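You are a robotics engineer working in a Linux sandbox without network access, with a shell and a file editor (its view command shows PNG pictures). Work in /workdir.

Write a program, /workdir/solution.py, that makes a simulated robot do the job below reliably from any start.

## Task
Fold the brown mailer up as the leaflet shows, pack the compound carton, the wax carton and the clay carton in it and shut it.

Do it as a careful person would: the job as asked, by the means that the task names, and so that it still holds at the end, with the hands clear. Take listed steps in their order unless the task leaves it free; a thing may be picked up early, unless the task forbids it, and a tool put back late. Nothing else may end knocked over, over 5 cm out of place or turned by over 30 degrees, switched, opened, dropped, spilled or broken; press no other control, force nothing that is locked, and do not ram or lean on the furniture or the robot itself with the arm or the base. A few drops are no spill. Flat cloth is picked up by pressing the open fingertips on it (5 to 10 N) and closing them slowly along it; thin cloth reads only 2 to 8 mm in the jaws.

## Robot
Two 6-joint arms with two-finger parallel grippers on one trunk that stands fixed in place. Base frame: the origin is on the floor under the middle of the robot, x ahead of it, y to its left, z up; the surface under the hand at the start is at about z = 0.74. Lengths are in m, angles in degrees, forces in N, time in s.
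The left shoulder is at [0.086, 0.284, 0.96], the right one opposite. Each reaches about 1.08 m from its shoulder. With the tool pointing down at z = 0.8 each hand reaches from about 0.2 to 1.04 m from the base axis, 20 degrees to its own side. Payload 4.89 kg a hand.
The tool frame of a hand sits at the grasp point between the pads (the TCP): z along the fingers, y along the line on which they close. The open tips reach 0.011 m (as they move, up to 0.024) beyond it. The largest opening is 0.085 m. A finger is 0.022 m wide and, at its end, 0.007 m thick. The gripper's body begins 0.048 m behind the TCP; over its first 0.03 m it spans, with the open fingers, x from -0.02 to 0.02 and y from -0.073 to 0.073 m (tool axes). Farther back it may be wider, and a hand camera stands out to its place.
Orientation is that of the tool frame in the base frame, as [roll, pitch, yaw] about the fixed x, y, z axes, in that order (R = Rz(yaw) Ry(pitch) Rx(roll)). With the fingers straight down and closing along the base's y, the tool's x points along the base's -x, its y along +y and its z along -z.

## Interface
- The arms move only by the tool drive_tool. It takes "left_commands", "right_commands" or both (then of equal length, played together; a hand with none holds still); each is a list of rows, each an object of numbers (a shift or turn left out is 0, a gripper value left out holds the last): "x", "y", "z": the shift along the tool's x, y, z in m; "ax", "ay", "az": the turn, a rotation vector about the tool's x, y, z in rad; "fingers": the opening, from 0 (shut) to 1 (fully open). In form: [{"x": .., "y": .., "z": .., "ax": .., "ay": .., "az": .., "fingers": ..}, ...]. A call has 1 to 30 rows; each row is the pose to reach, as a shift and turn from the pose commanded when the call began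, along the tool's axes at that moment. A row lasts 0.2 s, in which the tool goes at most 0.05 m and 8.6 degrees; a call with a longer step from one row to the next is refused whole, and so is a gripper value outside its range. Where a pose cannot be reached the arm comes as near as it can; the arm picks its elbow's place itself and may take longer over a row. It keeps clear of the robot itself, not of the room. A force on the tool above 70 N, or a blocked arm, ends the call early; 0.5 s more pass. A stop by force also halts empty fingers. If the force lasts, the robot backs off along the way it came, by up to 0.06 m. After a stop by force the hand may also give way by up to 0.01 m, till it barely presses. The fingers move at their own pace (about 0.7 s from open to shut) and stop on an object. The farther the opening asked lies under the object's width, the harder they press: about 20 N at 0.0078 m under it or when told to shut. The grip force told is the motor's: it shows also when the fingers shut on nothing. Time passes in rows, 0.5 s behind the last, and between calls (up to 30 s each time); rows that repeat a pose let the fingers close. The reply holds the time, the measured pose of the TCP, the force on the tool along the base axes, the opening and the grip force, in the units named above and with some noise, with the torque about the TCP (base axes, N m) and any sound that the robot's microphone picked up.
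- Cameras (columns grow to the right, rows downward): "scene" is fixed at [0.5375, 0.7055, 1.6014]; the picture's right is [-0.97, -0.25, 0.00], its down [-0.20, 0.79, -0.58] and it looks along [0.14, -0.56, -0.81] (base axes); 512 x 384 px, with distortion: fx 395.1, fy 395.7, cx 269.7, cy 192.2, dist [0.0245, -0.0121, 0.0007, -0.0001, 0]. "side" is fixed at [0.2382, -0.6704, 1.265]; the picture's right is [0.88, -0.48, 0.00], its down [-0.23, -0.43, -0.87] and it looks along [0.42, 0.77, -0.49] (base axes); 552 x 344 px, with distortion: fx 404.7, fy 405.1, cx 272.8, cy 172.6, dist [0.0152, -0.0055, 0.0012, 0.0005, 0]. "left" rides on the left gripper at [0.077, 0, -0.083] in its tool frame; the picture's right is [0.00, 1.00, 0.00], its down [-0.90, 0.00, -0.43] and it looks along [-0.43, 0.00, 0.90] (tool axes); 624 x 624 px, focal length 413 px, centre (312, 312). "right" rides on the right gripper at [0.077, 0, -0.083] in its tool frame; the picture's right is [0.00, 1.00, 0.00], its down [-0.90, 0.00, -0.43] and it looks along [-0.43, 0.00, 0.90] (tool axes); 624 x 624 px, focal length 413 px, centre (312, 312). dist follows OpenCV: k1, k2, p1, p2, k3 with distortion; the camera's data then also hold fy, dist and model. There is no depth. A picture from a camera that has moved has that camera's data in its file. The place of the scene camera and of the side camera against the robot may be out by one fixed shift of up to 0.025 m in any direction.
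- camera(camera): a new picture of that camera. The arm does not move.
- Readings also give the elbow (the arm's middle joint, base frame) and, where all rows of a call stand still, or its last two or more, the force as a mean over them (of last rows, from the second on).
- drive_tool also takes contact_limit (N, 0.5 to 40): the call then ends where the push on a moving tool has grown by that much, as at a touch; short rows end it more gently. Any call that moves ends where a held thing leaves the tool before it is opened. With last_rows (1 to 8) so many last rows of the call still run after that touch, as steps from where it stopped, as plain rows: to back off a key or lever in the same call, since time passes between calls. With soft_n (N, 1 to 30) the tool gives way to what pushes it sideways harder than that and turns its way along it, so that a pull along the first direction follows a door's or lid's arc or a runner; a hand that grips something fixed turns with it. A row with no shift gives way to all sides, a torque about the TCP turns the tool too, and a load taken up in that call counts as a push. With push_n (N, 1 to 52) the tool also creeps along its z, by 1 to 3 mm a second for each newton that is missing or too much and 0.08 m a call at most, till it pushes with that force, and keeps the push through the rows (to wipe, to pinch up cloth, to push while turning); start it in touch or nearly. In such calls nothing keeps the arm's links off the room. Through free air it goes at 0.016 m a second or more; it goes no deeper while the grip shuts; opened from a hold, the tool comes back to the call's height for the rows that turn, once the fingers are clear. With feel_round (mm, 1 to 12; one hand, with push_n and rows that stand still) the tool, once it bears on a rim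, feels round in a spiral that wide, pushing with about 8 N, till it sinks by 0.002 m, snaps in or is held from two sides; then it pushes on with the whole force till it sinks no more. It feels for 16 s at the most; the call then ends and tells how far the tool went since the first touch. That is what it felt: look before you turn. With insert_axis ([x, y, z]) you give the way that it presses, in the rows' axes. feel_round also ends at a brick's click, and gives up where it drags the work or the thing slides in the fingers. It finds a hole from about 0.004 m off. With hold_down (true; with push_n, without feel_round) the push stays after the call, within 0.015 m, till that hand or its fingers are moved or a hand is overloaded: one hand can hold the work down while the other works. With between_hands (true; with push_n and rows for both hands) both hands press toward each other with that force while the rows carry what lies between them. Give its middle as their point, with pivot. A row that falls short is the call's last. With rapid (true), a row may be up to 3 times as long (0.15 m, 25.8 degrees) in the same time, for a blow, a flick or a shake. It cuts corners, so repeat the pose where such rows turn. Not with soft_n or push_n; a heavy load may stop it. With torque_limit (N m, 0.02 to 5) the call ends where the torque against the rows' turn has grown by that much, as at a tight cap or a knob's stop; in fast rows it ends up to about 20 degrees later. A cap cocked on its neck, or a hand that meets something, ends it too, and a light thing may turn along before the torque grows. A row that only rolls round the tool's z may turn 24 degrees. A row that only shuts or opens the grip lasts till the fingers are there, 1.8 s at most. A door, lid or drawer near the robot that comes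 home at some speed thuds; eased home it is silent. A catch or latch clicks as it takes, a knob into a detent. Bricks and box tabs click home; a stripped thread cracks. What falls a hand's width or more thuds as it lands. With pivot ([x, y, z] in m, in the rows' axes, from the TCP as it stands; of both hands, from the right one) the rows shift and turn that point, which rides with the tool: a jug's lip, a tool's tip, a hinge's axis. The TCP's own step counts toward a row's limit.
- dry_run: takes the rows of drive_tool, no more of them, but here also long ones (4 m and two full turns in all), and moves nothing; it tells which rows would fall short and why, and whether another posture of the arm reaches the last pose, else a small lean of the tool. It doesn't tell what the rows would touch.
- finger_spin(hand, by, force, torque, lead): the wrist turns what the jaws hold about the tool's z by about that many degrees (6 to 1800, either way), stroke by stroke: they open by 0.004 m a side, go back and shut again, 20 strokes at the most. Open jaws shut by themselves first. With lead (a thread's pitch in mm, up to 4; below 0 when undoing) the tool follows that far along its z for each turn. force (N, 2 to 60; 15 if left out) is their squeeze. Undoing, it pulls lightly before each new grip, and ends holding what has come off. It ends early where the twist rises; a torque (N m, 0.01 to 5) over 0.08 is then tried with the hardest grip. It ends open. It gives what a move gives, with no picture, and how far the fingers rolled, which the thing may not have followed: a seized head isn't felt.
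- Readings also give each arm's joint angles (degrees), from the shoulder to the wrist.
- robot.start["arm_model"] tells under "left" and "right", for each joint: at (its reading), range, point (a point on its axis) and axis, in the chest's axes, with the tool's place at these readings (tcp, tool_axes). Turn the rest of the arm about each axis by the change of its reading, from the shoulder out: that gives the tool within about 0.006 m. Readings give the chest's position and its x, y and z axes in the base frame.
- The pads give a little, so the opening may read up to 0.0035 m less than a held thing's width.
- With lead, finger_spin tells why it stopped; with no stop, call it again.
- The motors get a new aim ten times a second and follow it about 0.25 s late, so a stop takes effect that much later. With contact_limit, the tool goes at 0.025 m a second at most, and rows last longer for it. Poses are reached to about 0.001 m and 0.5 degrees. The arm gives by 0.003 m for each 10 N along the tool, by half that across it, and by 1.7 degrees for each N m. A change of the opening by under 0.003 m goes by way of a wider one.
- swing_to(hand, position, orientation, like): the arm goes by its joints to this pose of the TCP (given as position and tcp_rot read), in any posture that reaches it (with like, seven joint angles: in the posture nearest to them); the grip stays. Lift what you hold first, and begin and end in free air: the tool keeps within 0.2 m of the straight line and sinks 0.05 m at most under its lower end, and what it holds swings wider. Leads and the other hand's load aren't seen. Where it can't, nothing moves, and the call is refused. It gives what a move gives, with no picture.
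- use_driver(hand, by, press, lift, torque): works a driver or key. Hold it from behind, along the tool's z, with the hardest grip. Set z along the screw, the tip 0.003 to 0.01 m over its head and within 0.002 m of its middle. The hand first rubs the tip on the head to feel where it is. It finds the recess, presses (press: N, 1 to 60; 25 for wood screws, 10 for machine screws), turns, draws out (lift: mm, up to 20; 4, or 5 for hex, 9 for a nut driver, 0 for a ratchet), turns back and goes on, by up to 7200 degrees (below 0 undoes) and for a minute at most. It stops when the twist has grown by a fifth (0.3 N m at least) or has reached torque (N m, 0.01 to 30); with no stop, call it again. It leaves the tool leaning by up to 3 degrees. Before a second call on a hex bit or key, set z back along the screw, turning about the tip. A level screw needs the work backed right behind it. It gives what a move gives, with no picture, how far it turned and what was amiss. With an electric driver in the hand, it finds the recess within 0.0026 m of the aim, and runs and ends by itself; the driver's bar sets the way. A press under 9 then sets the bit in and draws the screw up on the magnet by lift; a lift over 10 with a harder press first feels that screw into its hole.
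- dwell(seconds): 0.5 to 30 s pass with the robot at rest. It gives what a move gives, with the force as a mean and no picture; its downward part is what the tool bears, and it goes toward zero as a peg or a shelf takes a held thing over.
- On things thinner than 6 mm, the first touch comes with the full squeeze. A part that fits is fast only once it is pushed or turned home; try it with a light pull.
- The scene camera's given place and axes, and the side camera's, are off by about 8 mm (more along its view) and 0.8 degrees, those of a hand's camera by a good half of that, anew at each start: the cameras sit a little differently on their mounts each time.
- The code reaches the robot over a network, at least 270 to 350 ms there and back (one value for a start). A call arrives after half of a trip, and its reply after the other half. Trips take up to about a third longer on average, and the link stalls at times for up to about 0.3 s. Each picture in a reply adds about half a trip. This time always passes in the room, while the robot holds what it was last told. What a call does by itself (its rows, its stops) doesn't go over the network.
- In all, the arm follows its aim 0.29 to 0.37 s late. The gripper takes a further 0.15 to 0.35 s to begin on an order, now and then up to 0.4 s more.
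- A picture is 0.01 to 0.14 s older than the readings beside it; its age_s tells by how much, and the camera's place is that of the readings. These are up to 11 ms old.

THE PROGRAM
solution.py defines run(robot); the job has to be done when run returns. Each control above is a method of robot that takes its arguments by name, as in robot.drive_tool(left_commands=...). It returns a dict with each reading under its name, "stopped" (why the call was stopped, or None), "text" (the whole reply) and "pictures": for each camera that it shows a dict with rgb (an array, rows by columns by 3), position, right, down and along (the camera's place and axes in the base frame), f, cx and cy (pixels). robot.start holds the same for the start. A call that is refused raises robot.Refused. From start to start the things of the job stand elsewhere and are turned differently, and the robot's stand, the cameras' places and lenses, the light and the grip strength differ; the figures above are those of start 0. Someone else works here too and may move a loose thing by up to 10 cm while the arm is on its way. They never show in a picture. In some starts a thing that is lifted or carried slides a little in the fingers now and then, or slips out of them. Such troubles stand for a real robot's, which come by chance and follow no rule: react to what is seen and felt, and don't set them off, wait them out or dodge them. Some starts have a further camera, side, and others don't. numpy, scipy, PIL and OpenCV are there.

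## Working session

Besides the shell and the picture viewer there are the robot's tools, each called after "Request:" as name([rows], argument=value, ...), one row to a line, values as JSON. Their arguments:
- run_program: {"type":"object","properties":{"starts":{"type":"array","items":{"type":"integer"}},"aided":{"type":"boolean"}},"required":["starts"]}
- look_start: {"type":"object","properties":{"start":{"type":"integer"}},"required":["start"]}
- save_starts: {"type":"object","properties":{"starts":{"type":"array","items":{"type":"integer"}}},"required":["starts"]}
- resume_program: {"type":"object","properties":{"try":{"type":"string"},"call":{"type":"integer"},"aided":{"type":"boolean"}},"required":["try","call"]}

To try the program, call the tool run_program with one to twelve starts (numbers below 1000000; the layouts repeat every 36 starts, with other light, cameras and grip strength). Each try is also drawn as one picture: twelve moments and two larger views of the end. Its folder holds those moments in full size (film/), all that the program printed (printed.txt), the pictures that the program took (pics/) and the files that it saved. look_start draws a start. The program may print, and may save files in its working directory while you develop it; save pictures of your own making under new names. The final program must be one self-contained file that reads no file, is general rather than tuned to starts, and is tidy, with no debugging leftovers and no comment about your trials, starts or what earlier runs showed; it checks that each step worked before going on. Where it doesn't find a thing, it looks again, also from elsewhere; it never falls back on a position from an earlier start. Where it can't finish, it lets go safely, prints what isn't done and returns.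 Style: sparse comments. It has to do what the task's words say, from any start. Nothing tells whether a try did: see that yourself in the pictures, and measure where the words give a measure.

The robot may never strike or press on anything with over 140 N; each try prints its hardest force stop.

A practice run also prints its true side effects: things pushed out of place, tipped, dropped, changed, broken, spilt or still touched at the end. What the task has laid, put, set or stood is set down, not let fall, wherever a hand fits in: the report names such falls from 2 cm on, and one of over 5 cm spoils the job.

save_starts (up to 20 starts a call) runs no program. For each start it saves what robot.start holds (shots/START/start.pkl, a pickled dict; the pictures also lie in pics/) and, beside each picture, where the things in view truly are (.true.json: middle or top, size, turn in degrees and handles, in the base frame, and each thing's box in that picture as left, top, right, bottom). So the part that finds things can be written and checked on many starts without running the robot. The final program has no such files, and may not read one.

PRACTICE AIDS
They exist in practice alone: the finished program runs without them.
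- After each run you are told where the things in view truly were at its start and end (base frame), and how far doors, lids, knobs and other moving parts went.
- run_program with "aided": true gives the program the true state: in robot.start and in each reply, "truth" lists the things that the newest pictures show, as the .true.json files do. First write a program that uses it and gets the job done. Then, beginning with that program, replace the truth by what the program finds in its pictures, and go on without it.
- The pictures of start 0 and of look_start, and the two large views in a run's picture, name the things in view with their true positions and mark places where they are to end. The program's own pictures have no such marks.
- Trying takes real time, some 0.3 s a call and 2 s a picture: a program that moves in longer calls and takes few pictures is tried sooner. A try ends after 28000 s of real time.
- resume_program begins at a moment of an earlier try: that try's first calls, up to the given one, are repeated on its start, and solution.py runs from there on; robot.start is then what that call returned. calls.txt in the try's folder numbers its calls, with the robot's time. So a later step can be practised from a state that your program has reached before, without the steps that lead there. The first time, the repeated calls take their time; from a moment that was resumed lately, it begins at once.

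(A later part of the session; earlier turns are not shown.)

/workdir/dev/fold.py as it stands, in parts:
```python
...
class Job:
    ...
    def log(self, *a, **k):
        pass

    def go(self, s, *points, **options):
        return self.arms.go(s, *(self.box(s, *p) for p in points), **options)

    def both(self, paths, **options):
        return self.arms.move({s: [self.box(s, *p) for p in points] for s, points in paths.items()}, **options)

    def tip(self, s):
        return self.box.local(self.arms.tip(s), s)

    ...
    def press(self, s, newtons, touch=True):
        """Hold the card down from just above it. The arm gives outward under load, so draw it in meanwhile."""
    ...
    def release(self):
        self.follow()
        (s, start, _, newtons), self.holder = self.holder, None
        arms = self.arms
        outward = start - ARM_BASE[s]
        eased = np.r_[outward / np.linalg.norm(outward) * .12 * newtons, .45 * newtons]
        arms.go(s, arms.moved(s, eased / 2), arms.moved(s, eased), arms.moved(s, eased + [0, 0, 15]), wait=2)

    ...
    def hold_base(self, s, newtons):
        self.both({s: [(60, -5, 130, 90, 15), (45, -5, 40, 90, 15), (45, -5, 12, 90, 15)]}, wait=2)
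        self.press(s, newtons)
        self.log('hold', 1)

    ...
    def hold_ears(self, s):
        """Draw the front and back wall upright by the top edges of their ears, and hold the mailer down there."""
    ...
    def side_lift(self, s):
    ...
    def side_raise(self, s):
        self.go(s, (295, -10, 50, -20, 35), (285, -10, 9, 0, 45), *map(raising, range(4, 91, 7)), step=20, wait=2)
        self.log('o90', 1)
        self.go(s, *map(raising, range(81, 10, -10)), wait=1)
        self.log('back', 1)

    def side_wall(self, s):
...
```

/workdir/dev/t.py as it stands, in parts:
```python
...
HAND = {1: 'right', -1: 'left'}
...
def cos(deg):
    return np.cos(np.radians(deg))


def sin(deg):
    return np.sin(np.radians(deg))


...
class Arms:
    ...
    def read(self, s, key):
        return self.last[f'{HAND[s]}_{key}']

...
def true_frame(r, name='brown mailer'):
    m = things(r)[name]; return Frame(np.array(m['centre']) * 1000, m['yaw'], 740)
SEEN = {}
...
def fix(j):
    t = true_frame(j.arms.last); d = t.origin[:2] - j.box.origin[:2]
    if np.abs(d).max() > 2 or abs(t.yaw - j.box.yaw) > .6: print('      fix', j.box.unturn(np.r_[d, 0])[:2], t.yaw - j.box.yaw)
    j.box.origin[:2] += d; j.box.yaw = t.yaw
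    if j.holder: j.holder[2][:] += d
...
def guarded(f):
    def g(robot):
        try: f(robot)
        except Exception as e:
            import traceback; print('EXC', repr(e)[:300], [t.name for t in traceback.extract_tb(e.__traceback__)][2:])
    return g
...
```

```bash
cd /workdir/dev; cat core.py fold.py aid.py e5.py e6.py s.sh b.sh
```

```text
"""Fold the mailer, pack the three cartons and shut it.

Places are in mm. A waypoint is (x, y, z, spin, lean x, lean y, opening): the point between the finger tips,
the hand's turn about the vertical, the way its body leans from there in degrees, and the jaws' opening.
The mailer's frame has its origin under the middle of the base, x to the right and y toward the lid.
"""
import cv2
import numpy as np
from scipy.optimize import least_squares
from scipy.spatial.transform import Rotation as Rot

HAND = {1: 'right', -1: 'left'}
ARM_BASE = {1: np.array([60., -420.]), -1: np.array([60., 420.])}
DOWN = np.diag([-1., 1., -1.])


class Failed(Exception):
    pass


def cos(deg):
    return np.cos(np.radians(deg))


def sin(deg):
    return np.sin(np.radians(deg))


def wrap(deg, period=360):
    return (deg + period / 2) % period - period / 2


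def turn2(deg):
    return np.array([[cos(deg), -sin(deg)], [sin(deg), cos(deg)]])


def attitude(w):
    return Rot.from_rotvec([-w[5], w[4], 0], degrees=True).as_matrix() @ Rot.from_euler('z', w[3], degrees=True).as_matrix() @ DOWN


def tip_ahead(opening):
    return np.sqrt(57.5 ** 2 - (opening / 2 - 5.6) ** 2) - 34


def tcp_of(w):
    R = attitude(w)
    return w[:3] - tip_ahead(w[6]) * R[:, 2], R


def waypoint_of(p, R, opening):
    up = -R[:, 2]
    lean = up[:2] / max(np.hypot(*up[:2]), 1e-9) * np.degrees(np.arccos(min(up[2], 1)))
    twist = Rot.from_rotvec([-lean[1], lean[0], 0], degrees=True).as_matrix().T @ R @ DOWN
    return np.r_[p + tip_ahead(opening) * R[:, 2], np.degrees(np.arctan2(twist[1, 0], twist[0, 0])), lean, opening]


class Frame:
    """A place and heading on the table. With side -1, waypoints are mirrored to the left half."""

    def __init__(self, xy, yaw, z):
        self.origin, self.yaw = np.r_[xy[:2], z].astype(float), float(yaw)

    def vector(self, v, side=1):
        return np.r_[turn2(self.yaw) @ [side * v[0], v[1]], v[2]]

    def point(self, p, side=1):
        return self.origin + self.vector(p, side)

    def local(self, p, side=1):
        return self.unturn(np.asarray(p[:3]) - self.origin, side)

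    def unturn(self, v, side=1):
        return np.r_[turn2(-self.yaw) @ v[:2] * [side, 1], v[2]]

    def __call__(self, side, x, y, z, spin=0, lx=0, ly=0, opening=0):
        return np.r_[self.point((x, y, z), side), side * spin + self.yaw + 90, self.vector((lx, ly, 0), side)[:2], opening]


class Arms:
    def __init__(self, robot):
        self.robot, self.last = robot, robot.start
        self.aim = {s: self.measured(s, min(self.gap(s), 85)) for s in HAND}

    def read(self, s, key):
        return self.last[f'{HAND[s]}_{key}']

    def gap(self, s):
        return 1000 * self.read(s, 'finger_gap')

    def force(self, s):
        return np.array(self.last.get(HAND[s] + '_mean force', self.read(s, 'wrist_force')))

    def measured(self, s, opening=None):
        R = Rot.from_euler('xyz', self.read(s, 'tcp_rot'), degrees=True).as_matrix()
        return waypoint_of(1000 * np.array(self.read(s, 'position')), R, self.aim[s][6] if opening is None else opening)

    def tip(self, s):
        return self.measured(s)[:3]

    def moved(self, s, by, lean=0):
        w = self.aim[s].copy()
        w[:3] += by
        w[4:6] += lean
        return w

    def steps(self, s, points, step):
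        out, a = [], self.aim[s]
        for b in points:
            n = max(1, int(np.ceil(np.linalg.norm(b[:3] - a[:3]) / step - 1e-6)))
            while True:
                part = [a + (b - a) * k / n for k in range(n + 1)]
                poses = [tcp_of(w) for w in part]
                if all(np.linalg.norm(p - q) < 48 and np.trace(P.T @ Q) > 1 + 2 * cos(8.3) for (p, P), (q, Q) in zip(poses, poses[1:])):
                    break
                n += 1
            out += part[1:]
            a = b
        return out

    def move(self, paths, step=45, wait=0, grip=None, along=None, **options):
        """Play each hand's waypoints; `grip` overrides the opening asked. False if the call was stopped."""
        paths = {s: self.steps(s, points, step) for s, points in paths.items()}
        n = max(map(len, paths.values())) + wait
        paths = {s: v + v[-1:] * (n - len(v)) for s, v in paths.items()}
        for k in range(0, n, 30):
            for s, v in paths.items():
                p0, R0 = tcp_of(self.aim[s])
                rows, opening = [], self.aim[s][6]
                for w in v[k:k + 30]:
                    p, R = tcp_of(w)
                    values = np.r_[R0.T @ (p - p0) / 1000, Rot.from_matrix(R0.T @ R).as_rotvec()]
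                    rows.append(dict(zip(('x', 'y', 'z', 'ax', 'ay', 'az'), values.round(7).tolist())))
                    if grip is not None:
                        rows[-1]['fingers'] = float(grip / 85)
                    elif abs(w[6] - opening) >= 3.2 or w[6] == 0 < opening:
                        opening = w[6]
                        rows[-1]['fingers'] = float(np.clip(opening / 85, 0, 1))
                options[HAND[s] + '_commands'] = rows
                if along is not None:
                    options['insert_axis'] = (R0.T @ along).tolist()
                self.aim[s] = v[k:k + 30][-1]
            self.last = self.robot.drive_tool(**options)
            stopped = self.last['stopped']
            if not stopped and 'push_n' not in options and any(np.linalg.norm(self.tip(s) - self.aim[s][:3]) > 25 for s in paths):
                self.aim = {s: self.measured(s) for s in HAND}
                raise Failed('an arm fell short: ' + self.last['text'][:400])
            for s in HAND if stopped else paths:
                at_rest = wait and k + 30 >= n and np.linalg.norm(self.force(s)) < 1.2
                if stopped or at_rest or 'push_n' in options:
                    self.aim[s] = self.measured(s)
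            if stopped:
                return False
        return True

    def go(self, s, *points, **options):
        return self.move({s: points}, **options)

    def picture(self, camera):
        return self.robot.camera(camera=camera)['pictures'][camera]


def inner_finger(x, z, lean, opening):
    return x + opening / 2 * cos(lean), -10, z - opening / 2 * sin(lean), 0, lean, 0, opening


def raising(a):
    r = np.interp(a, (4, 25, 45), (138, 112, 102))
    return inner_finger(108.2 + r * cos(a) + 6 * sin(a), r * sin(a) - cos(a), np.interp(a, (40, 90), (45, 40)), np.interp(a, (45, 85), (0, 64)))


class Job:
    def __init__(self, robot):
        self.arms = Arms(robot)
        self.box = None
        self.holder = None

    def log(self, *a, **k):
        pass

    def go(self, s, *points, **options):
        return self.arms.go(s, *(self.box(s, *p) for p in points), **options)

    def both(self, paths, **options):
        return self.arms.move({s: [self.box(s, *p) for p in points] for s, points in paths.items()}, **options)

    def tip(self, s):
        return self.box.local(self.arms.tip(s), s)

    def force(self, s):
        return self.box.unturn(self.arms.force(s), s)

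    def touch_down(self, s, depth, step=1.5):
        if self.arms.go(s, self.arms.moved(s, [0, 0, -depth]), step=step, contact_limit=3):
            raise Failed('the finger found nothing to touch')

    def press(self, s, newtons, touch=True):
        """Hold the card down from just above it. The arm gives outward under load, so draw it in meanwhile."""
        arms = self.arms
        if touch:
            self.touch_down(s, 16, 2)
        start = arms.tip(s)
        inward = ARM_BASE[s] - start[:2]
        ramp = [arms.moved(s, np.r_[inward / np.linalg.norm(inward) * .12 * newtons * k, 0]) for k in (0, .2, .45, .65, .8, .9, 1)]
        arms.go(s, *ramp, wait=3, push_n=newtons, along=[0, 0, -1], hold_down=True)
        self.holder = s, start[:2], self.box.origin[:2].copy(), newtons
        self.follow()

    def follow(self):
        s, start, origin, _ = self.holder
        self.box.origin[:2] = origin + self.arms.tip(s)[:2] - start

    def release(self):
        self.follow()
        (s, start, _, newtons), self.holder = self.holder, None
        arms = self.arms
        outward = start - ARM_BASE[s]
        eased = np.r_[outward / np.linalg.norm(outward) * .12 * newtons, .45 * newtons]
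        arms.go(s, arms.moved(s, eased / 2), arms.moved(s, eased), arms.moved(s, eased + [0, 0, 15]), wait=2)

    def lift_edge(self, s, edge, normal, hinge, pose, newtons, marks, lean=0):
        """Press a finger's side on a panel's cut edge and carry the edge up round its crease by friction."""
        edge, normal, arm = np.array(edge, float), np.array(normal, float), np.subtract(edge, hinge)
        arms, radius = self.arms, np.linalg.norm(arm)
        outward = arm / radius
        self.go(s, (*edge - normal * 14, 9, *pose), wait=2)
        self.touch_down(s, 12)
        self.follow()
        z = self.tip(s)[2]
        self.go(s, (*edge - normal * 14, z + 3, *pose), (*edge + normal * 20, z + 3, *pose), (*edge + normal * 20, z - 2.5, *pose), wait=2)
        self.go(s, (*edge + normal * 15, z - 2.9, *pose), wait=6, push_n=newtons, along=-self.box.vector((*normal, 0), s))
        self.log('edge')

        def radial(a):
            return self.box.vector((*outward * cos(a), sin(a)), s)

        def facing(a):
            return radial(a) if normal @ outward else self.box.vector((*normal, 0), s)

        reached = 0
        for a, b in zip((0, *marks), marks):
            arc = [arms.moved(s, radius * (radial(t) - radial(a)), -lean * (t - a) * radial(0)[:2]) for t in np.linspace(a, b, 7)[1:]]
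            arms.go(s, *arc, wait=2, push_n=newtons, along=-facing((a + b) / 2))
            self.log(f'lift{b:.0f}')
            if np.linalg.norm(arms.tip(s) - arc[-1][:3]) > 7:
                break
            reached = b
        arms.go(s, *(arms.moved(s, radius * (radial(b - d) - radial(b)) + off * facing(b - d)) for d, off in ((b / 8, 2), (b / 4, 6), (b / 2.5, 25))), wait=1)
        return reached

    def slide(self, poses, depth=6, step=4, **kw):
        """Press lightly on the blank with both hands and take it through the given frames."""
        arms = self.arms
        mean = (self.box.yaw + poses[-1].yaw) / 2
        across = turn2(-90 - mean) @ [125, 0]

        def spot(frame, s, z):
            w = frame(1, *s * across, z)
            w[3:6] = frame.yaw - mean, 0, -12 * s
            return w
        arms.move({s: [spot(self.box, s, 60), spot(self.box, s, 10)] for s in HAND}, wait=2)
        for s in HAND:
            self.touch_down(s, 16, 2)
        z = {s: self.tip(s)[2] - depth for s in HAND}
        arms.move({s: [spot(self.box, s, z[s])] for s in HAND}, wait=2)
        self.log('pressed')
        arms.move({s: [spot(f, s, z[s]) for f in poses] for s in HAND}, step=step, wait=2, **kw)
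        self.box = poses[-1]
        self.log('slid')
        arms.move({s: [spot(self.box, s, 10), spot(self.box, s, 50)] for s in HAND}, wait=1)

    def front_wall(self):
        self.both({-1: [(-10, 45, 40, 0, 25, 5), (-10, 45, 12, 0, 25, 5)], 1: [(40, -165, 30, 0)]}, wait=2)
        self.press(-1, 45)
        self.log('hold', 1)
        self.lift_edge(1, (40, -144), (0, -1), (40, -69), (0,), 11, (20, 40, 60, 80))
        self.log('lifted', 1)

        def at(a):
            return 40, -69 - 62 * cos(a) - 11 * sin(a), 1.5 + 62 * sin(a) - 7 * cos(a), 0, np.interp(a, (60, 110), (0, 20)), -25
        self.go(1, (40, -168, 25, 0, 0, -25), (40, -158, 9, 0, 0, -25), at(16), *map(at, (30, 45, 60, 75, 90, 105, 120, 135)), step=15, wait=2)
        self.log('f135', 1)
        for a in 145, 155:
            self.go(1, at(a), step=5, wait=3)
            self.log(f'f{a}')
        self.go(1, *map(at, (130, 100)), (50, -120, 70, 0, 20, -10), step=20, wait=1)
        self.log('done', 1)
        self.go(1, (110, -120, 130, 0, 20, -10), (125, 200, 130, 70, 12), (115, 296, 30, 90))

    def hold_flap(self, s):
        self.go(s, (230, 0, 130, 90, 18, 0, 70), (225, 0, 12, 90, 18, 0, 70), wait=2)
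        self.press(s, 45)
        self.log('hold', 1)

    def back_wall(self):
        self.release()
        self.go(-1, (10, -8, 30, 0, 0, -15, 80), (10, -8, 12, 0, 0, -15, 80), wait=2)
        self.press(-1, 50)
        for _ in range(3):
            if self.lift_edge(1, (92, 292), (1, 0), (92, 69), (90, 0, -8), 8, (22, 44, 62), .4) >= 44:
                break
        else:
            raise Failed('back')
        self.log('lifted', 1)

        def at(a, r, x, lx=12, ly=15, spin=0):
            return x, 69 + r * cos(a) + 12 * sin(a), r * sin(a) - 8 * cos(a), spin, lx, ly

        def peg(a, x=None):
            return at(a, 232, x or np.interp(a, (25, 70), (84, 70)), 40, np.interp(a, (40, 100), (0, 15)), 90)
        self.go(1, peg(25, 135), peg(6, 135), peg(6), *map(peg, range(15, 101, 8)), wait=1)
        self.log('b100', 1)
        self.go(1, *map(peg, range(90, 29, -12)))
        self.log('rest')
        self.release()
        self.go(-1, (40, -8, 125, 0, 15, -15, 70))
        self.hold_flap(-1)
        self.go(1, *map(peg, range(40, 113, 9)), at(122, 200, 50, 30, 18, 60), at(124, 150, 20, 18, 18, 30))
        self.log('b115', 1)
        self.go(1, at(126, 110, -10), at(128, 64, -30), step=25, wait=2)
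        self.log('slid', 1)
        for a in 145, 156:
            self.go(1, at(a, 64, -30), step=5, wait=3)
            self.log(f'b{a}')
        self.go(1, at(128, 64, -30), at(122, 150, 20, 18, 18), at(115, 215, 60, 35, 18), at(95, 232, 70, 40, 15), at(72, 232, 80, 40, 10), at(70, 220, 190, 40, 10), (225, 150, 150, 0, 40, 10), step=35, wait=1)
        self.log('done', 1)

    def hold_base(self, s, newtons):
        self.both({s: [(60, -5, 130, 90, 15), (45, -5, 40, 90, 15), (45, -5, 12, 90, 15)]}, wait=2)
        self.press(s, newtons)
        self.log('hold', 1)

    def ears(self, s):
        def at(end, a):
            ly = np.interp(a, (0, 45, 90, 155), (22, 0, -3, -10) if end > 0 else (-24, -6, 0, 4))
            return 105 + 45 * cos(a) + 8 * sin(a), end * (73 - 45 * sin(a) + 8 * cos(a)), 30, -90, 59, ly
        for end in 1, -1:
            self.follow()
            self.go(s, (225, end * 110, 90, *at(end, -30)[3:]), (180, end * 122, 35, *at(end, -30)[3:]), *(at(end, a) for a in range(-30, 100, 15)), step=25, wait=2)
            self.log('e90', 1)
            self.go(s, *(at(end, a) for a in (105, 120, 135, 145, 158)), wait=3)
            self.log('e160', 1)
            self.go(s, *(at(end, a) for a in (135, 110, 85, 65)), (200, end * 20, 50, -90, 59, 0), wait=1)
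            self.log('ear', 1)

    def hold_ears(self, s):
        """Draw the front and back wall upright by the top edges of their ears, and hold the mailer down there."""
        self.go(s, (113, 0, 130, 90, 0, 0, 85), (113, 0, 90, 90, 0, 0, 85), wait=3)
        for opening, low in (50, 65), (62, 68):
            self.go(s, (113, 0, 88, 90, 0, 0, 85), wait=2)
            self.touch_down(s, 26, 2)
            self.log('ears')
            z = self.tip(s)[2] - 3
            self.go(s, (113, 0, z, 90, 0, 0, 85), *((113 - 3 * k, 0, z + (low - z) * k, 90, 0, 0, 85 + (opening - 85) * k) for k in (.35, .7, 1)), wait=3)
            self.log('drawn', 1)
            if opening == 50:
                self.go(s, (110, 0, 88, 90, 0, 0, opening))
        self.press(s, 25, False)
        self.log('hold', 2)

    def side_lift(self, s):
        self.go(s, (250, 0, 90, -60, 30), (250, 0, 30, -90))
        for _ in range(3):
            if self.lift_edge(s, (264.5, 0), (1, 0), (186.6, 0), (-90,), 8, (25, 50, 75)) >= 50:
                break
        else:
            raise Failed('side')
        self.log('lifted', 1)

    def side_raise(self, s):
        self.go(s, (295, -10, 50, -20, 35), (285, -10, 9, 0, 45), *map(raising, range(4, 91, 7)), step=20, wait=2)
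        self.log('o90', 1)
        self.go(s, *map(raising, range(81, 10, -10)), wait=1)
        self.log('back', 1)

    def side_wall(self, s):
        def rolling(a):
            lean, r = np.interp(a, (0, 90, 135, 180), (40, 32, 15, 0)), np.interp(a, (0, 60, 90, 180), (27, 46, 50, 46))
            off = np.interp(a, (0, 60), (8, 1.5))
            x, z = np.interp(a, (90, 120), (108.2, 101.3)) - r * sin(a) + off * cos(a), 75 + r * cos(a) + off * sin(a)
            return inner_finger(x, z, lean, 64 if a < 90 else (110.5 - x) / cos(lean))
        self.go(s, *map(raising, range(18, 91, 9)), step=20, wait=2)
        self.log('o90', 1)
        for aa in (15, 30, 45, 60, 75, 90), (100, 110, 120, 130), (140, 150, 160), (170, 180):
            if not self.go(s, *map(rolling, aa), step=6, wait=2):
                self.go(s, rolling(aa[-1]), step=6, wait=2)
            self.log(f'r{aa[-1]}', 1)
        for _ in range(2):
            if self.go(s, (104.8, -10, 12, 0, 0, 0, 10.7), step=4, wait=2):
                break
        self.log('down', 2)
        self.go(s, (104.8, -10, 12, 0, 0, 0, 10.7), wait=8, push_n=40, along=[0, 0, -1])
        self.log('pushed', 1)
        self.go(s, (104.8, -10, self.tip(s)[2] + 15, 0, 0, 0, 10.7), (104.8, -10, self.tip(s)[2] + 15, 0, 0, 0, 30), wait=3)
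        self.log('open')
        self.go(s, (104.8, -10, 110, 0, 0, 0, 30), wait=2)
        self.log('side', 2)


    def swap(self, s):
        """Let the other hand go and hold the base with this one."""
        self.release()
        self.both({-s: [(60, -5, 130, 90, 15), (230, -20, 140, 0, 30)], s: [(230, -20, 140, 0, 30), (200, -10, 140, 90, 15)]})
        self.hold_base(s, 40)

np.set_printoptions(precision=1, suppress=True, linewidth=200)
SHORT = {'front wall': 'F', 'back wall': 'B', 'lid': 'Lid', 'tuck flap': 'Tk', 'left front ear': 'lfe', 'right front ear': 'rfe', 'left back ear': 'lbe', 'right back ear': 'rbe',
         'left outer wall': 'lO', 'right outer wall': 'rO', 'left wall top': 'lT', 'right wall top': 'rT', 'left inner wall': 'lI', 'right inner wall': 'rI', 'left lid wing': 'lW', 'right lid wing': 'rW'}
def things(r):
    t = r.get('truth') or []
    if isinstance(t, dict): t = t['things']
    return {x['name']: x for x in t}
def true_frame(r, name='brown mailer'):
    m = things(r)[name]; return Frame(np.array(m['centre']) * 1000, m['yaw'], 740)
SEEN = {}
def log(self, tag, snap=0, **kw):
    g, B = self.arms, self.box
    r = g.last; T = things(r)
    s = f"{r['time_s']:5.0f} {tag:8s}"
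    for h in (-1, 1):
        if self.holder and self.holder[0] == h and tag != 'hold': continue
        s += f" {HAND[h][0]}({' '.join(f'{v:.1f}' if i == 2 else f'{v:.0f}' for i, v in enumerate(B.local(g.tip(h))))}) f({' '.join(f'{v:.1f}' for v in B.unturn(g.force(h)))})" + (f' g{g.gap(h):.1f}' if g.gap(h) > 2 else '') if np.linalg.norm(g.force(h)) > .9 or B.local(g.tip(h))[2] < 150 else ''
    now = {v: round(T['brown mailer ' + k]['now']) for k, v in SHORT.items() if 'brown mailer ' + k in T}
    s += ' | ' + ' '.join(f'{k}{v}' for k, v in now.items() if SEEN.get(k, 0) != v); SEEN.update(now)
    m = T.get('brown mailer')
    if m: s += f" | off {B.local(np.array(m['centre']) * 1000)[:2].round()} {m['yaw'] - B.yaw:.0f}" + (f" tilt{m['tilt']}" if m['tilt'] else '')
    s += ''.join(f' {k}={v}' for k, v in r.items() if 'sound' in k or 'heard' in k)
    if 'click' in r['text']: s += ' CLICK ' + str([l for l in r['text'].split('\n') if 'click' in l])
    if r['stopped'] and 'as much as' not in r['stopped']: s += ' STOP ' + r['stopped'][:60]
    if type(g.robot).__name__ == 'Sim':
        s += '  T ' + ' '.join(f"{k.replace(' ', '')}={max(v):.0f}" for k, v in g.robot.touched.items() if not k.endswith('base')); g.robot.touched = {}
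        if snap: g.robot.snap(tag, **kw)
    elif snap > 1: g.picture('scene')
    print(s)
Job.log = log

def fix(j):
    t = true_frame(j.arms.last); d = t.origin[:2] - j.box.origin[:2]
    if np.abs(d).max() > 2 or abs(t.yaw - j.box.yaw) > .6: print('      fix', j.box.unturn(np.r_[d, 0])[:2], t.yaw - j.box.yaw)
    j.box.origin[:2] += d; j.box.yaw = t.yaw
    if j.holder: j.holder[2][:] += d
def aided_lift(self, *a, f=Job.lift_edge):
    self.follow(); fix(self); return f(self, *a)
Job.lift_edge = aided_lift

def guarded(f):
    def g(robot):
        try: f(robot)
        except Exception as e:
            import traceback; print('EXC', repr(e)[:300], [t.name for t in traceback.extract_tb(e.__traceback__)][2:])
    return g
def run(robot):
    j = Job(robot); j.box = true_frame(robot.start)
    j.slide([Frame((625, 0), -90, 740)]); fix(j)
    j.front_wall(); fix(j)
    j.back_wall(); fix(j)
    j.release(); j.go(-1, (230, 0, 130, 90, 18, 0, 70), (200, -10, 140, 90, 15)); j.hold_base(-1, 40); fix(j)
    j.ears(1)
    j.swap(1); fix(j)
    j.ears(-1)
    j.side_lift(-1)
run = guarded(run)
def run(robot):
    j = Job(robot); j.box = true_frame(robot.start); j.arms.aim[1][6] = 0; j.arms.aim[-1][6] = 0
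    j.holder = 1, j.arms.tip(1)[:2], j.box.origin[:2].copy(), 40
    j.side_raise(-1)
    j.release(); j.go(1, (60, -5, 130, 90, 15)); fix(j)
    j.hold_ears(1); fix(j)
    j.side_wall(-1)
    if SEEN.get('lO', 0) < 80: return
    j.release(); j.go(1, (113, 0, 130, 90, 0, 0, 62), (230, -20, 140, 0, 30)); j.hold_base(-1, 40); fix(j)
    j.side_lift(1); j.side_raise(1)
    j.side_wall(1)
    j.release(); j.both({s: [(j.tip(s)[0], -10, 140, 0, 15), (230, -20, 160, 0, 15)] for s in HAND}); j.log('end', 2)
run = guarded(run)
#!/bin/bash
export OMP_NUM_THREADS=1 OPENBLAS_NUM_THREADS=1; cd /workdir; dev/b.sh $1; POSE=${POSE:-"(0.62,0,-90)"} python3 dev/sim.py dev/t.py ${2:-6}
#!/bin/bash
# b.sh tail [real]: build dev/t.py (or solution.py)
cd /workdir/dev; cat core.py see.py fold.py aid.py $1 > t.py; [ "$2" = real ] && cp t.py ../solution.py; true
```

Request:
resume_program(try="012_start6", call=77, aided=true)

```text
start 6: the program ran to its end; ended at 278 s after 25 calls; force stops 0; side effects: parcel right front ear is still touched; parcel right back ear is still touched; parcel lid is still touched; parcel right dust is still touched; picture: runs/014_start6/film.png
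truly, at the start (base frame, m): brown mailer middle [0.666, 0.009, 0.741], turned -92.0 degrees; compound carton middle [0.612, 0.415, 0.749], turned 87.0 degrees; brown mailer inside top [0.67, 0.009, 0.743], turned -92.0 degrees; wax carton middle [0.636, -0.318, 0.748], turned -4.0 degrees; clay carton middle [0.819, -0.308, 0.748], turned -60.0 degrees; brown mailer left inner wall middle [0.673, 0.236, 0.741], turned to 0.0 degrees (shut 90.0, open 0.0); brown mailer left wall top middle [0.671, 0.196, 0.741], turned to 0.0 degrees (shut 90.0, open 0.0); brown mailer right inner wall middle [0.659, -0.218, 0.741], turned to 0.0 degrees (shut 90.0, open 0.0); brown mailer left outer wall middle [0.67, 0.155, 0.741], turned to 0.0 degrees (shut 90.0, open 0.0); brown mailer right wall top middle [0.66, -0.178, 0.741], turned to 0.0 degrees (shut 90.0, open 0.0); brown mailer left back ear middle [0.775, 0.142, 0.741], turned to 0.0 degrees (shut 90.0, open 0.0); brown mailer right outer wall middle [0.662, -0.137, 0.741], turned to 0.0 degrees (shut 90.0, open 0.0); brown mailer left front ear middle [0.565, 0.148, 0.741], turned to -0.0 degrees (shut 90.0, open 0.0); brown mailer right front ear middle [0.557, -0.124, 0.741], turned to -0.0 degrees (shut 90.0, open 0.0); brown mailer left lid wing middle [0.882, 0.128, 0.741], turned to 0.0 degrees (shut 90.0, open 0.0); brown mailer right back ear middle [0.767, -0.13, 0.741], turned to 0.0 degrees (shut 90.0, open 0.0)
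truly, at the end (base frame, m): brown mailer middle [0.636, 0.001, 0.742], turned -90.0 degrees; compound carton middle [0.612, 0.415, 0.749], turned 87.0 degrees; brown mailer inside top [0.64, 0.001, 0.743], turned -90.0 degrees; wax carton middle [0.636, -0.318, 0.748], turned -4.0 degrees; clay carton middle [0.819, -0.308, 0.748], turned -60.0 degrees; brown mailer right front ear middle [0.599, -0.104, 0.777], turned to 89.7 degrees (shut 90.0, open 0.0); brown mailer right back ear middle [0.672, -0.106, 0.777], turned to 86.5 degrees (shut 90.0, open 0.0); brown mailer left front ear middle [0.599, 0.108, 0.777], turned to 85.6 degrees (shut 90.0, open 0.0); brown mailer left lid wing middle [0.702, 0.126, 0.885], turned to 0.0 degrees (shut 90.0, open 0.0); brown mailer left back ear middle [0.673, 0.112, 0.777], turned to 78.4 degrees (shut 90.0, open 0.0); brown mailer right outer wall middle [0.635, -0.145, 0.742], turned to 0.1 degrees (shut 90.0, open 0.0); brown mailer right lid wing middle [0.702, -0.125, 0.885], turned to -0.0 degrees (shut 90.0, open 0.0); brown mailer left inner wall middle [0.636, 0.193, 0.779], turned to 86.5 degrees (shut 90.0, open 0.0); brown mailer right wall top middle [0.635, -0.186, 0.742], turned to 0.1 degrees (shut 90.0, open 0.0); brown mailer left outer wall middle [0.636, 0.147, 0.742], turned to 0.3 degrees (shut 90.0, open 0.0); brown mailer front wall middle [0.568, 0.001, 0.779], turned to 91.9 degrees (shut 90.0, open 0.0)
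truly, parts that move: brown mailer left inner wall turns from 90 (shut) to 0 (open) degrees: 0 at the start, 0 to 150.2 on the way, 86.5 at the end; brown mailer left wall top turns from 90 (shut) to 0 (open) degrees: 0 at the start, 0 to 11.2 on the way, 0.7 at the end; brown mailer right inner wall turns from 90 (shut) to 0 (open) degrees: 0 at the start, -0.1 to 0 on the way, -0.1 at the end; brown mailer left outer wall turns from 90 (shut) to 0 (open) degrees: 0 at the start, 0 to 63.7 on the way, 0.3 at the end; brown mailer right wall top turns from 90 (shut) to 0 (open) degrees: 0 at the start, 0 to 0.1 on the way, 0.1 at the end; brown mailer left back ear turns from 90 (shut) to 0 (open) degrees: 0 at the start, 0 to 79.1 on the way, 78.4 at the end; brown mailer right outer wall turns from 90 (shut) to 0 (open) degrees: 0 at the start, 0 to 3.8 on the way, 0.1 at the end; brown mailer left front ear turns from 90 (shut) to 0 (open) degrees: -0 at the start, -0 to 85.6 on the way, 85.6 at the end
  222 o90      l(-142 -11 80.7) f(-0.8 -0.3 1.3) g64.7 | F73 B71 lfe81 rfe80 lbe79 rbe79 lO64 lT10 lI64 | off [0. 0.] 0
  224 back     l(-236 -11 23.6) f(0.2 -0.4 -0.8) | lO28 lT1 lI35 | off [0. 0.] 0
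  234 ears     l(-236 -10 23.2) f(0.1 -0.0 0.7) r(113 1 80.3) f(0.5 -0.4 0.5) g85.3 |  | off [0. 0.] 0
  237 drawn    l(-236 -10 23.3) f(-0.0 0.2 -0.1) r(111 0 67.2) f(0.5 0.2 5.0) g51.8 | F89 B89 rfe83 rbe81 lO18 lI34 | off [0. 0.] 0
  242 ears     l(-236 -10 23.3) f(0.4 -0.3 0.1) r(112 0 78.5) f(0.4 -0.0 1.3) g85.1 | F82 B79 rfe80 rbe79 lO21 | off [0. 0.] 0
  249 drawn    l(-236 -10 23.3) f(0.1 -0.3 0.1) r(111 -1 72.0) f(1.2 -1.0 8.8) g63.3 | F91 B90 rfe84 rbe81 lO11 | off [0. 0.] 0
  252 hold     l(-237 -9 23.5) f(-0.3 -0.1 -0.4) r(111 -1 68.9) f(0.3 -3.7 24.9) g66.5 | F92 B92 Lid-2 lO1 lT2 lI38 | off [-0.  2.] 0
      fix [-0.4  2. ] 0.0
  256 o90      l(-139 -10 81.7) f(-2.1 -0.3 -0.0) g64.9 | lfe82 rfe90 rbe87 rO4 lT11 lI110 | off [0. 1.] 0 tilt4
  260 r90      l(-85 -11 59.8) f(-3.7 -0.2 1.7) g65.2 | lO0 rO2 lT8 lI144 | off [0. 1.] 0 tilt1
  263 r130     l(-88 -10 38.5) f(-2.5 1.2 1.7) g49.9 | lfe83 rO0 lT7 lI149 | off [3. 1.] 0
  265 r160     l(-98 -10 30.8) f(0.1 -0.0 1.0) g26.6 | lfe84 lT6 lI150 | off [3. 1.] 0
  267 r180     l(-105 -10 29.6) f(-0.5 0.2 0.2) g10.3 | lfe86 lT1 lI87 | off [3. 1.] 0
  269 down     l(-105 -11 10.4) f(0.1 0.3 0.1) g10.3 |  | off [3. 1.] 0
  272 pushed   l(-105 -10 3.1) f(-3.8 -10.3 31.5) g11.8 | rbe86 | off [3. 2.] 0
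  275 open     l(-104 -9 3.5) f(-0.1 -0.6 5.7) g29.9 | lbe78 lI86 | off [3. 2.] 0
  277 side     l(-106 -10 92.4) f(-0.3 -0.1 0.3) g29.9 |  | off [3. 2.] 0
```

```bash
cd /workdir; cat runs/013_start6/printed.txt | cut -c1-220; ls runs/013_start6 runs/014_start6 runs/014_start6/pics
```

```text
  222 o90      l(-142 -11 80.7) f(-0.8 -0.3 1.3) | F73 B71 lfe81 rfe80 lbe79 rbe79 lO64 lT10 lI64 | off [0. 0.] 0
  224 back     l(-236 -11 23.6) f(0.2 -0.4 -0.8) | lO28 lT1 lI35 | off [0. 0.] 0
  233 ears     l(-236 -10 23.2) f(0.5 -1.0 0.3) r(112 -0 80.2) f(-0.6 -0.1 1.3) |  | off [0. 0.] 0
  271 drawn    l(-236 -10 23.3) f(-0.1 0.1 0.1) r(109 0 65.3) f(0.6 0.4 6.2) | F90 B90 rfe84 rbe82 lO14 | off [0. 0.] 0
  274 hold     l(-237 -8 23.5) f(-0.1 -0.0 -0.1) r(109 0 43.5) f(-0.4 -1.3 20.9) | F92 B92 lO0 lT2 lI38 | off [-0.  2.] 0
      fix [-0.4  2.5] 0.0
  278 o90      l(-138 -10 82.3) f(-0.8 0.8 1.0) | lfe89 lbe88 lO64 rO1 lT9 lI67 | off [0. 0.] 0
  281 r45      l(-107 -10 88.4) f(-0.6 -0.3 0.8) | lfe90 lbe89 lO84 lT7 lI56 | off [0. 0.] 0
  284 r90      l(-85 -10 60.3) f(-0.3 0.8 1.8) | lbe90 lO90 lT12 lI85 | off [0. 0.] 0
  287 r130     l(-87 -11 37.7) f(0.2 0.4 1.9) | F91 lT11 lI121 | off [0. 0.] 0
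  290 r160     l(-96 -11 30.7) f(3.9 -2.1 3.5) | lT19 lI137 | off [0. 0.] 0 STOP stopped in row 6 (left hand): the held thing left the tool; the commanded pose is now the measured one
  292 r180     l(-103 -10 30.0) f(9.7 -1.0 0.1) | lT44 lI128 | off [-1.  1.] 0 tilt1
  294 pinch    l(-106 -10 29.4) f(-1.4 -1.9 -0.1) | lT57 lI122 | off [-1.  1.] 0 tilt1
  298 pushed   l(-106 -9 24.8) f(-7.7 -9.5 35.8) | lT60 lI119 | off [-1.  1.] 0
  300 open     l(-103 -10 9.3) f(-0.0 -1.6 9.7) | rO0 lT63 lI106 | off [-1.  1.] 0
  301 side     l(-104 -10 92.3) f(0.2 -0.1 0.5) | lfe88 lbe88 lO55 rO2 lT33 lI78 | off [-1.  1.] 0 tilt1
  317 hold     l(-45 -5 5.7) f(5.7 -1.8 39.7) r(230 -22 127.4) f(-0.2 0.0 -0.2) | F82 B78 Lid-1 lfe81 rfe80 lbe79 lO49 lI77 | off [-2.  1.] 0
  330 edge     r(274 -0 0.8) f(6.0 -0.5 1.5) | rO0 | off [-0. -0.] 0
  333 lift25   r(267 -0 34.4) f(5.9 -1.1 1.2) | rO1 rT12 rI12 | off [-0. -0.] 0
  335 lift50   r(245 -0 61.6) f(4.9 -1.6 3.2) | rO0 rT16 rI38 | off [-0. -0.] 0
  338 lift75   r(213 -0 75.5) f(2.1 -0.9 3.7) | rT14 rI68 | off [0. 1.] 0
  340 lifted   r(265 -0 70.3) f(0.4 0.3 -0.5) | rT2 rI32 | off [0. 1.] 0
  346 o90      r(142 -10 82.2) f(1.1 0.3 0.9) | F80 B77 rfe83 rbe81 rO63 rT12 rI62 | off [0. 1.] 0
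  349 back     r(235 -9 24.6) f(0.1 -0.3 -0.1) | rfe80 rO28 rT4 rI33 | off [0. 1.] 0
  352 o90      r(140 -11 80.4) f(0.6 0.5 1.4) | F78 B74 rfe85 rbe83 rO71 rT10 lI76 rI54 | off [-1.  1.] 0
  355 r45      r(108 -11 86.6) f(0.7 0.3 0.6) | rfe89 rbe89 rO88 rT8 rI48 | off [-1.  1.] 0
  358 r90      r(85 -10 61.5) f(1.0 0.6 2.0) | rfe99 rbe97 rO92 rT15 rI79 | off [-1.  1.] 0
  361 r130     r(84 -9 51.3) f(-3.3 -4.8 24.4) | rfe90 rbe90 rO90 rT12 rI104 | off [-1.  1.] 0
  363 r160     r(85 -9 48.7) f(0.3 -1.4 4.3) | B75 rT13 rI108 | off [-1.  1.] 0
  364 r180     r(86 -9 49.6) f(-1.4 -0.9 3.8) | rT14 rI109 | off [-1.  1.] 0
  368 pinch    r(90 -9 47.0) f(-33.5 -5.3 41.7) | B77 lO48 rT23 rI111 | off [0. 1.] 0
  372 pushed   r(95 -8 40.2) f(-25.5 -5.1 42.2) | F80 B79 rT36 rI112 | off [0. 1.] 0
  374 open     r(103 -9 34.9) f(-28.0 0.8 28.9) | F81 B81 rbe89 rT45 rI113 | off [0. 1.] 0
  376 side     r(112 -11 90.6) f(0.3 0.1 0.2) | B79 rfe85 rbe84 lO47 rO67 rT23 rI78 | off [ 4. -0.] 0
  383 end      l(-230 -20 159.6) f(0.4 0.8 0.6) r(232 -20 161.4) f(0.4 -0.3 0.9) | rfe80 rO50 rT21 rI67 | off [2. 0.] 0
runs/013_start6:
calls.txt
film
film.png
pics
printed.txt
solution.py

runs/014_start6:
calls.txt
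film
film.png
pics
printed.txt
solution.py

runs/014_start6/pics:
123_scene.json
123_scene.png
131_scene.json
131_scene.png
135_scene.json
135_scene.png
```

View /workdir/runs/014_start6/film.png

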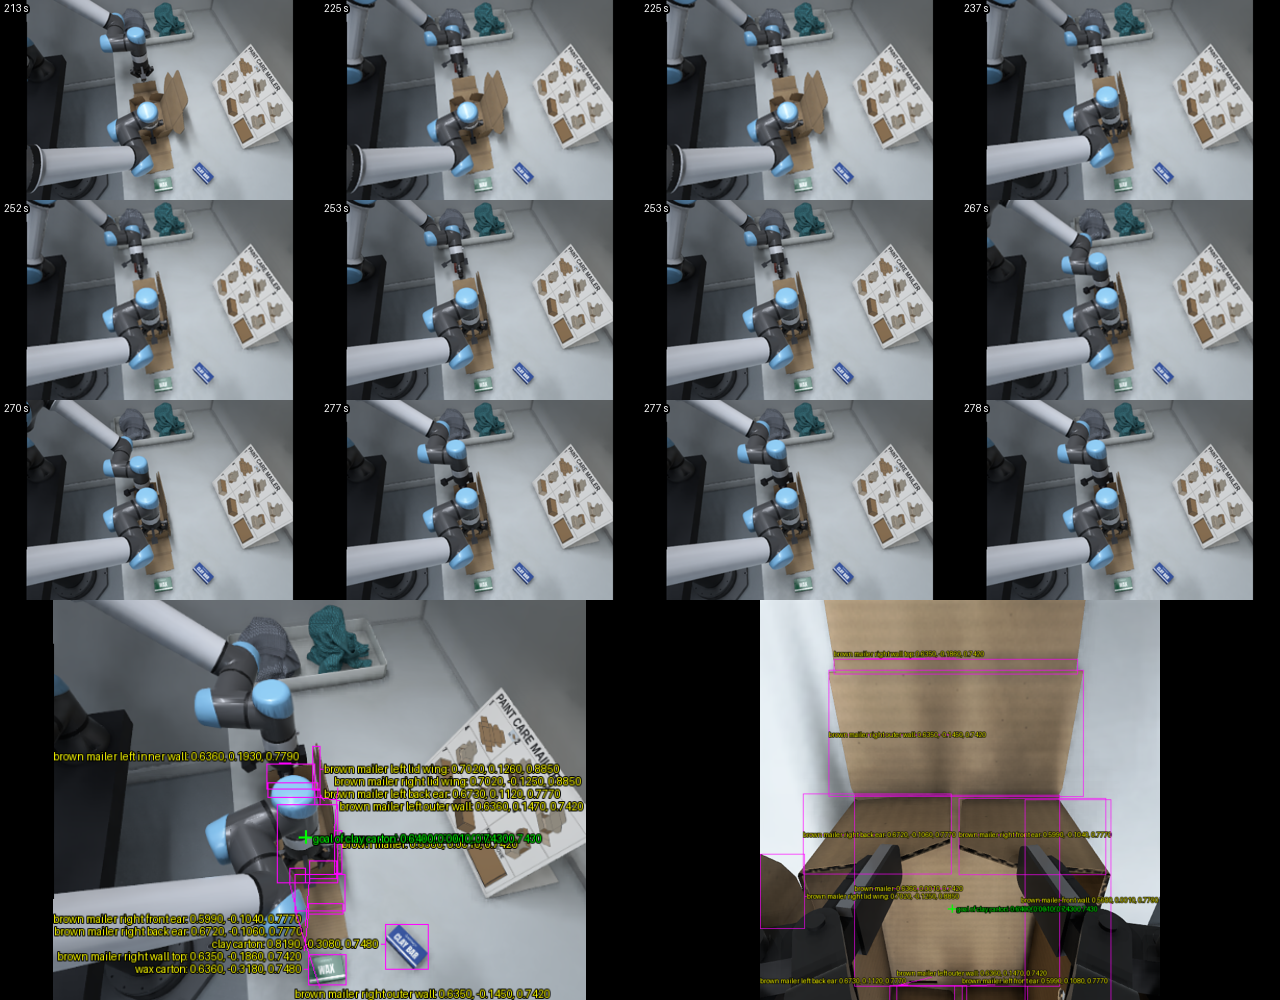

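```bash
cd /workdir/dev
python3 - <<'E'
s=open('fold.py').read()
a=s.index("    def side_raise(self, s):"); b=s.index("    def side_wall(self, s):")
s=s[:a]+'''    def side_raise(self, s):
        def at(a, r=None):
            r = r or np.interp(a, (4, 25, 45, 55, 70), (138, 112, 100, 76, 62))
            return 108.2 + r * cos(a) + 8 * sin(a), -10, r * sin(a) - cos(a), 0, 45
        self.go(s, (295, -10, 50, -20, 35), (285, -10, 9, 0, 45), *map(at, range(4, 96, 7)), step=20, wait=3)
        self.log('o90', 1)
        self.go(s, at(80), at(65), at(50, 64), at(36, 70), at(24, 100), (240, -10, 45, 0, 45), wait=1)
        self.log('back', 1)

    def hold_wall(self, s):
        self.go(s, (105, 0, 130, 90, 0, 0, 62), (105, 0, 88, 90, 0, 0, 62), wait=2)
        self.press(s, 25)
        self.log('hold', 1)

'''+s[b:]
s=s.replace("self.go(s, *map(raising, range(18, 91, 9)), step=20, wait=2)","self.go(s, *map(raising, range(36, 91, 9)), step=20, wait=2)")
open('fold.py','w').write(s)
E
cat > e6.py <<'E'
def run(robot):
    j = Job(robot); j.box = true_frame(robot.start); j.arms.aim[1][6] = 0; j.arms.aim[-1][6] = 0
    j.holder = 1, j.arms.tip(1)[:2], j.box.origin[:2].copy(), 40
    j.side_raise(-1)
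    j.go(-1, (250, -10, 170, 0, 25))
    j.release(); j.both({1: [(60, -5, 130, 90, 15), (230, -20, 140, 0, 30)], -1: [(250, -10, 170, 0, 25), (120, -10, 180, 90, 15)]}); j.hold_base(-1, 40); fix(j)
    j.side_lift(1); j.side_raise(1)
    j.release(); j.go(-1, (60, -5, 130, 90, 15)); fix(j)
    j.hold_ears(-1); fix(j)
    j.side_wall(1)
    if SEEN.get('rO', 0) < 80: return
    j.release(); j.go(-1, (113, 0, 170, 90, 0, 0, 62), (250, -10, 170, 0, 30), (240, -10, 45, 0, 45)); j.hold_wall(1); fix(j)
    j.side_wall(-1)
    j.release(); j.both({s: [(j.tip(s)[0], -10, 140, 0, 15), (230, -20, 160, 0, 15)] for s in HAND}); j.log('end', 2)
run = guarded(run)
E
time POSE="(0.65,0,-90)" LOAD=ears SAVE=side ./s.sh e6.py | cut -c1-230
```

```text
  165 o90      l(-111 -10 62.0) f(-0.3 0.0 -0.2) | F72 B70 lfe87 rfe86 lbe84 rbe85 lT-1 lI64 | off [0. 0.] 0  T l*:leftinnerwall=2 l:leftinnerwall=4
  167 back     l(-240 -10 45.1) f(0.3 -0.0 0.4) | lT-3 lI38 | off [0. 0.] 0  T l*:leftinnerwall=2 l:leftinnerwall=1
  178 hold     l(-45 -5 5.2) f(0.9 0.8 40.0) r(230 -20 140.2) f(0.0 0.0 0.0) | lfe86 lbe83 rbe84 lT0 lI57 | off [ 0. -0.] 0  T l:leftinnerwall=1
  186 edge     r(274 -0 -0.0) f(7.7 -0.0 0.1) | F73 | off [0. 0.] 0  T r:rightinnerwall=1
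  188 lift25   r(269 0 33.7) f(7.8 -0.1 1.3) | rO3 rT9 rI9 | off [-1.  0.] 0  T r:rightinnerwall=3
  190 lift50   r(246 0 60.2) f(6.4 -0.3 4.3) | rO0 rT14 rI37 | off [-1.  0.] 0  T r:rightinnerwall=3
  192 lift75   r(213 1 74.3) f(3.2 -0.3 7.0) | rfe85 rT9 rI70 | off [-1.  0.] 0  T r:rightinnerwall=2
  193 lifted   r(265 -0 69.5) f(0.0 0.0 0.0) | rT-1 rI27 | off [-1.  0.] 0  T r:rightinnerwall=2
  200 o90      r(111 -10 61.8) f(-0.1 0.1 0.0) | lI58 rI64 | off [-1.  0.] 0  T r*:rightinnerwall=4 r:rightinnerwall=4
  201 back     r(240 -10 45.2) f(-0.4 -0.0 0.4) | rT-3 rI38 | off [-1.  0.] 0  T r*:rightinnerwall=2 r:rightinnerwall=1
  207 ears     l(-113 0 80.4) f(0.2 0.2 0.7) g85.5 r(241 -10 45.3) f(-0.1 0.0 0.3) | rI39 | off [0. 0.] 0  T r:rightinnerwall=1 l:leftfrontear=2 l:leftbackear=2
  209 drawn    l(-109 1 73.4) f(-0.5 -3.9 25.6) g49.5 r(241 -10 45.4) f(-0.3 0.0 0.5) | F87 B84 lfe91 lbe88 | off [0. 0.] 0  T l:leftfrontear=10 l:leftbackear=19 r:rightinnerwall=1
  212 ears     l(-113 -0 76.1) f(-0.3 -0.1 1.0) g85.5 r(241 -10 45.5) f(-0.2 -0.1 0.6) | F85 B83 lfe88 lbe85 | off [0. 0.] 0  T l:leftfrontear=6 l:leftbackear=14 r:rightinnerwall=1
  214 drawn    l(-110 1 71.6) f(-1.5 -1.3 11.6) g63.6 r(241 -10 45.5) f(-0.2 -0.0 0.5) | F92 B92 Lid-4 lfe92 lbe90 | off [1. 1.] 0  T l:leftbackear=8 r:rightinnerwall=1 l:leftfrontear=6 l*:leftlidwing=1
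  216 hold     l(-110 1 71.0) f(0.6 1.0 25.0) g64.5 r(241 -10 45.5) f(-0.3 0.0 0.4) | rbe83 | off [1. 1.] 0  T l:leftfrontear=14 l*:leftlidwing=1 l:leftbackear=13 r:rightinnerwall=1
  218 o90      r(135 -8 91.2) f(-8.7 -3.0 30.0) g60.6 | Lid-3 rT-2 rI110 | off [-1.  0.] 0  T l:leftfrontear=14 l*:leftlidwing=1 l:leftbackear=11 r:rightinnerwall=13 r*:rightinnerwall=19
  222 r90      r(84 -10 60.1) f(0.0 0.0 0.0) g64.3 | rT-1 lI59 rI65 | off [-1.  0.] 0  T l:leftfrontear=14 l*:leftlidwing=1 l:leftbackear=12 r*:rightinnerwall=10 r:rightinnerwall=13
  224 r130     r(87 -10 38.0) f(0.0 0.0 0.0) g49.5 | rfe86 | off [-1.  0.] 0  T l:leftfrontear=14 l*:leftlidwing=1 l:leftbackear=11 r:rightfrontear=2
  225 r160     r(97 -10 29.9) f(0.0 0.0 0.0) g27.0 |  | off [-1.  0.] 0  T l:leftfrontear=14 l*:leftlidwing=1 l:leftbackear=11 r:rightfrontear=2
  226 r180     r(105 -10 29.0) f(0.0 0.0 -0.0) g10.8 | rfe87 | off [-1.  0.] 0  T l:leftfrontear=14 l*:leftlidwing=1 l:leftbackear=11 r:rightfrontear=2
  228 down     r(105 -10 12.0) f(0.1 0.0 0.0) g10.8 | rbe84 | off [-1.  0.] 0  T l:leftfrontear=14 l*:leftlidwing=1 l:leftbackear=11 r*:rightbackear=1
  230 pushed   r(104 -9 2.8) f(4.9 -8.5 40.0) g10.7 | rfe86 rT0 | off [-1.  0.] 0  T l:leftfrontear=14 l*:leftlidwing=1 l:leftbackear=11 r:rightouterwall=5 r*:rightbackear=1
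  231 open     r(105 -11 4.5) f(0.0 0.0 0.0) g30.1 |  | off [-1.  0.] 0  T l:leftfrontear=14 l*:leftlidwing=1 l:leftbackear=11 r*:rightbackear=0 r:rightouterwall=5
  233 side     r(105 -10 110.0) f(0.0 0.0 0.0) g30.1 |  | off [-1.  0.] 0  T l:leftfrontear=14 l*:leftlidwing=1 l:leftbackear=11
robot 233s, real 8s, calls 41, fmax 42
real	0m9.569s
user	0m8.675s
sys	0m0.326s
```

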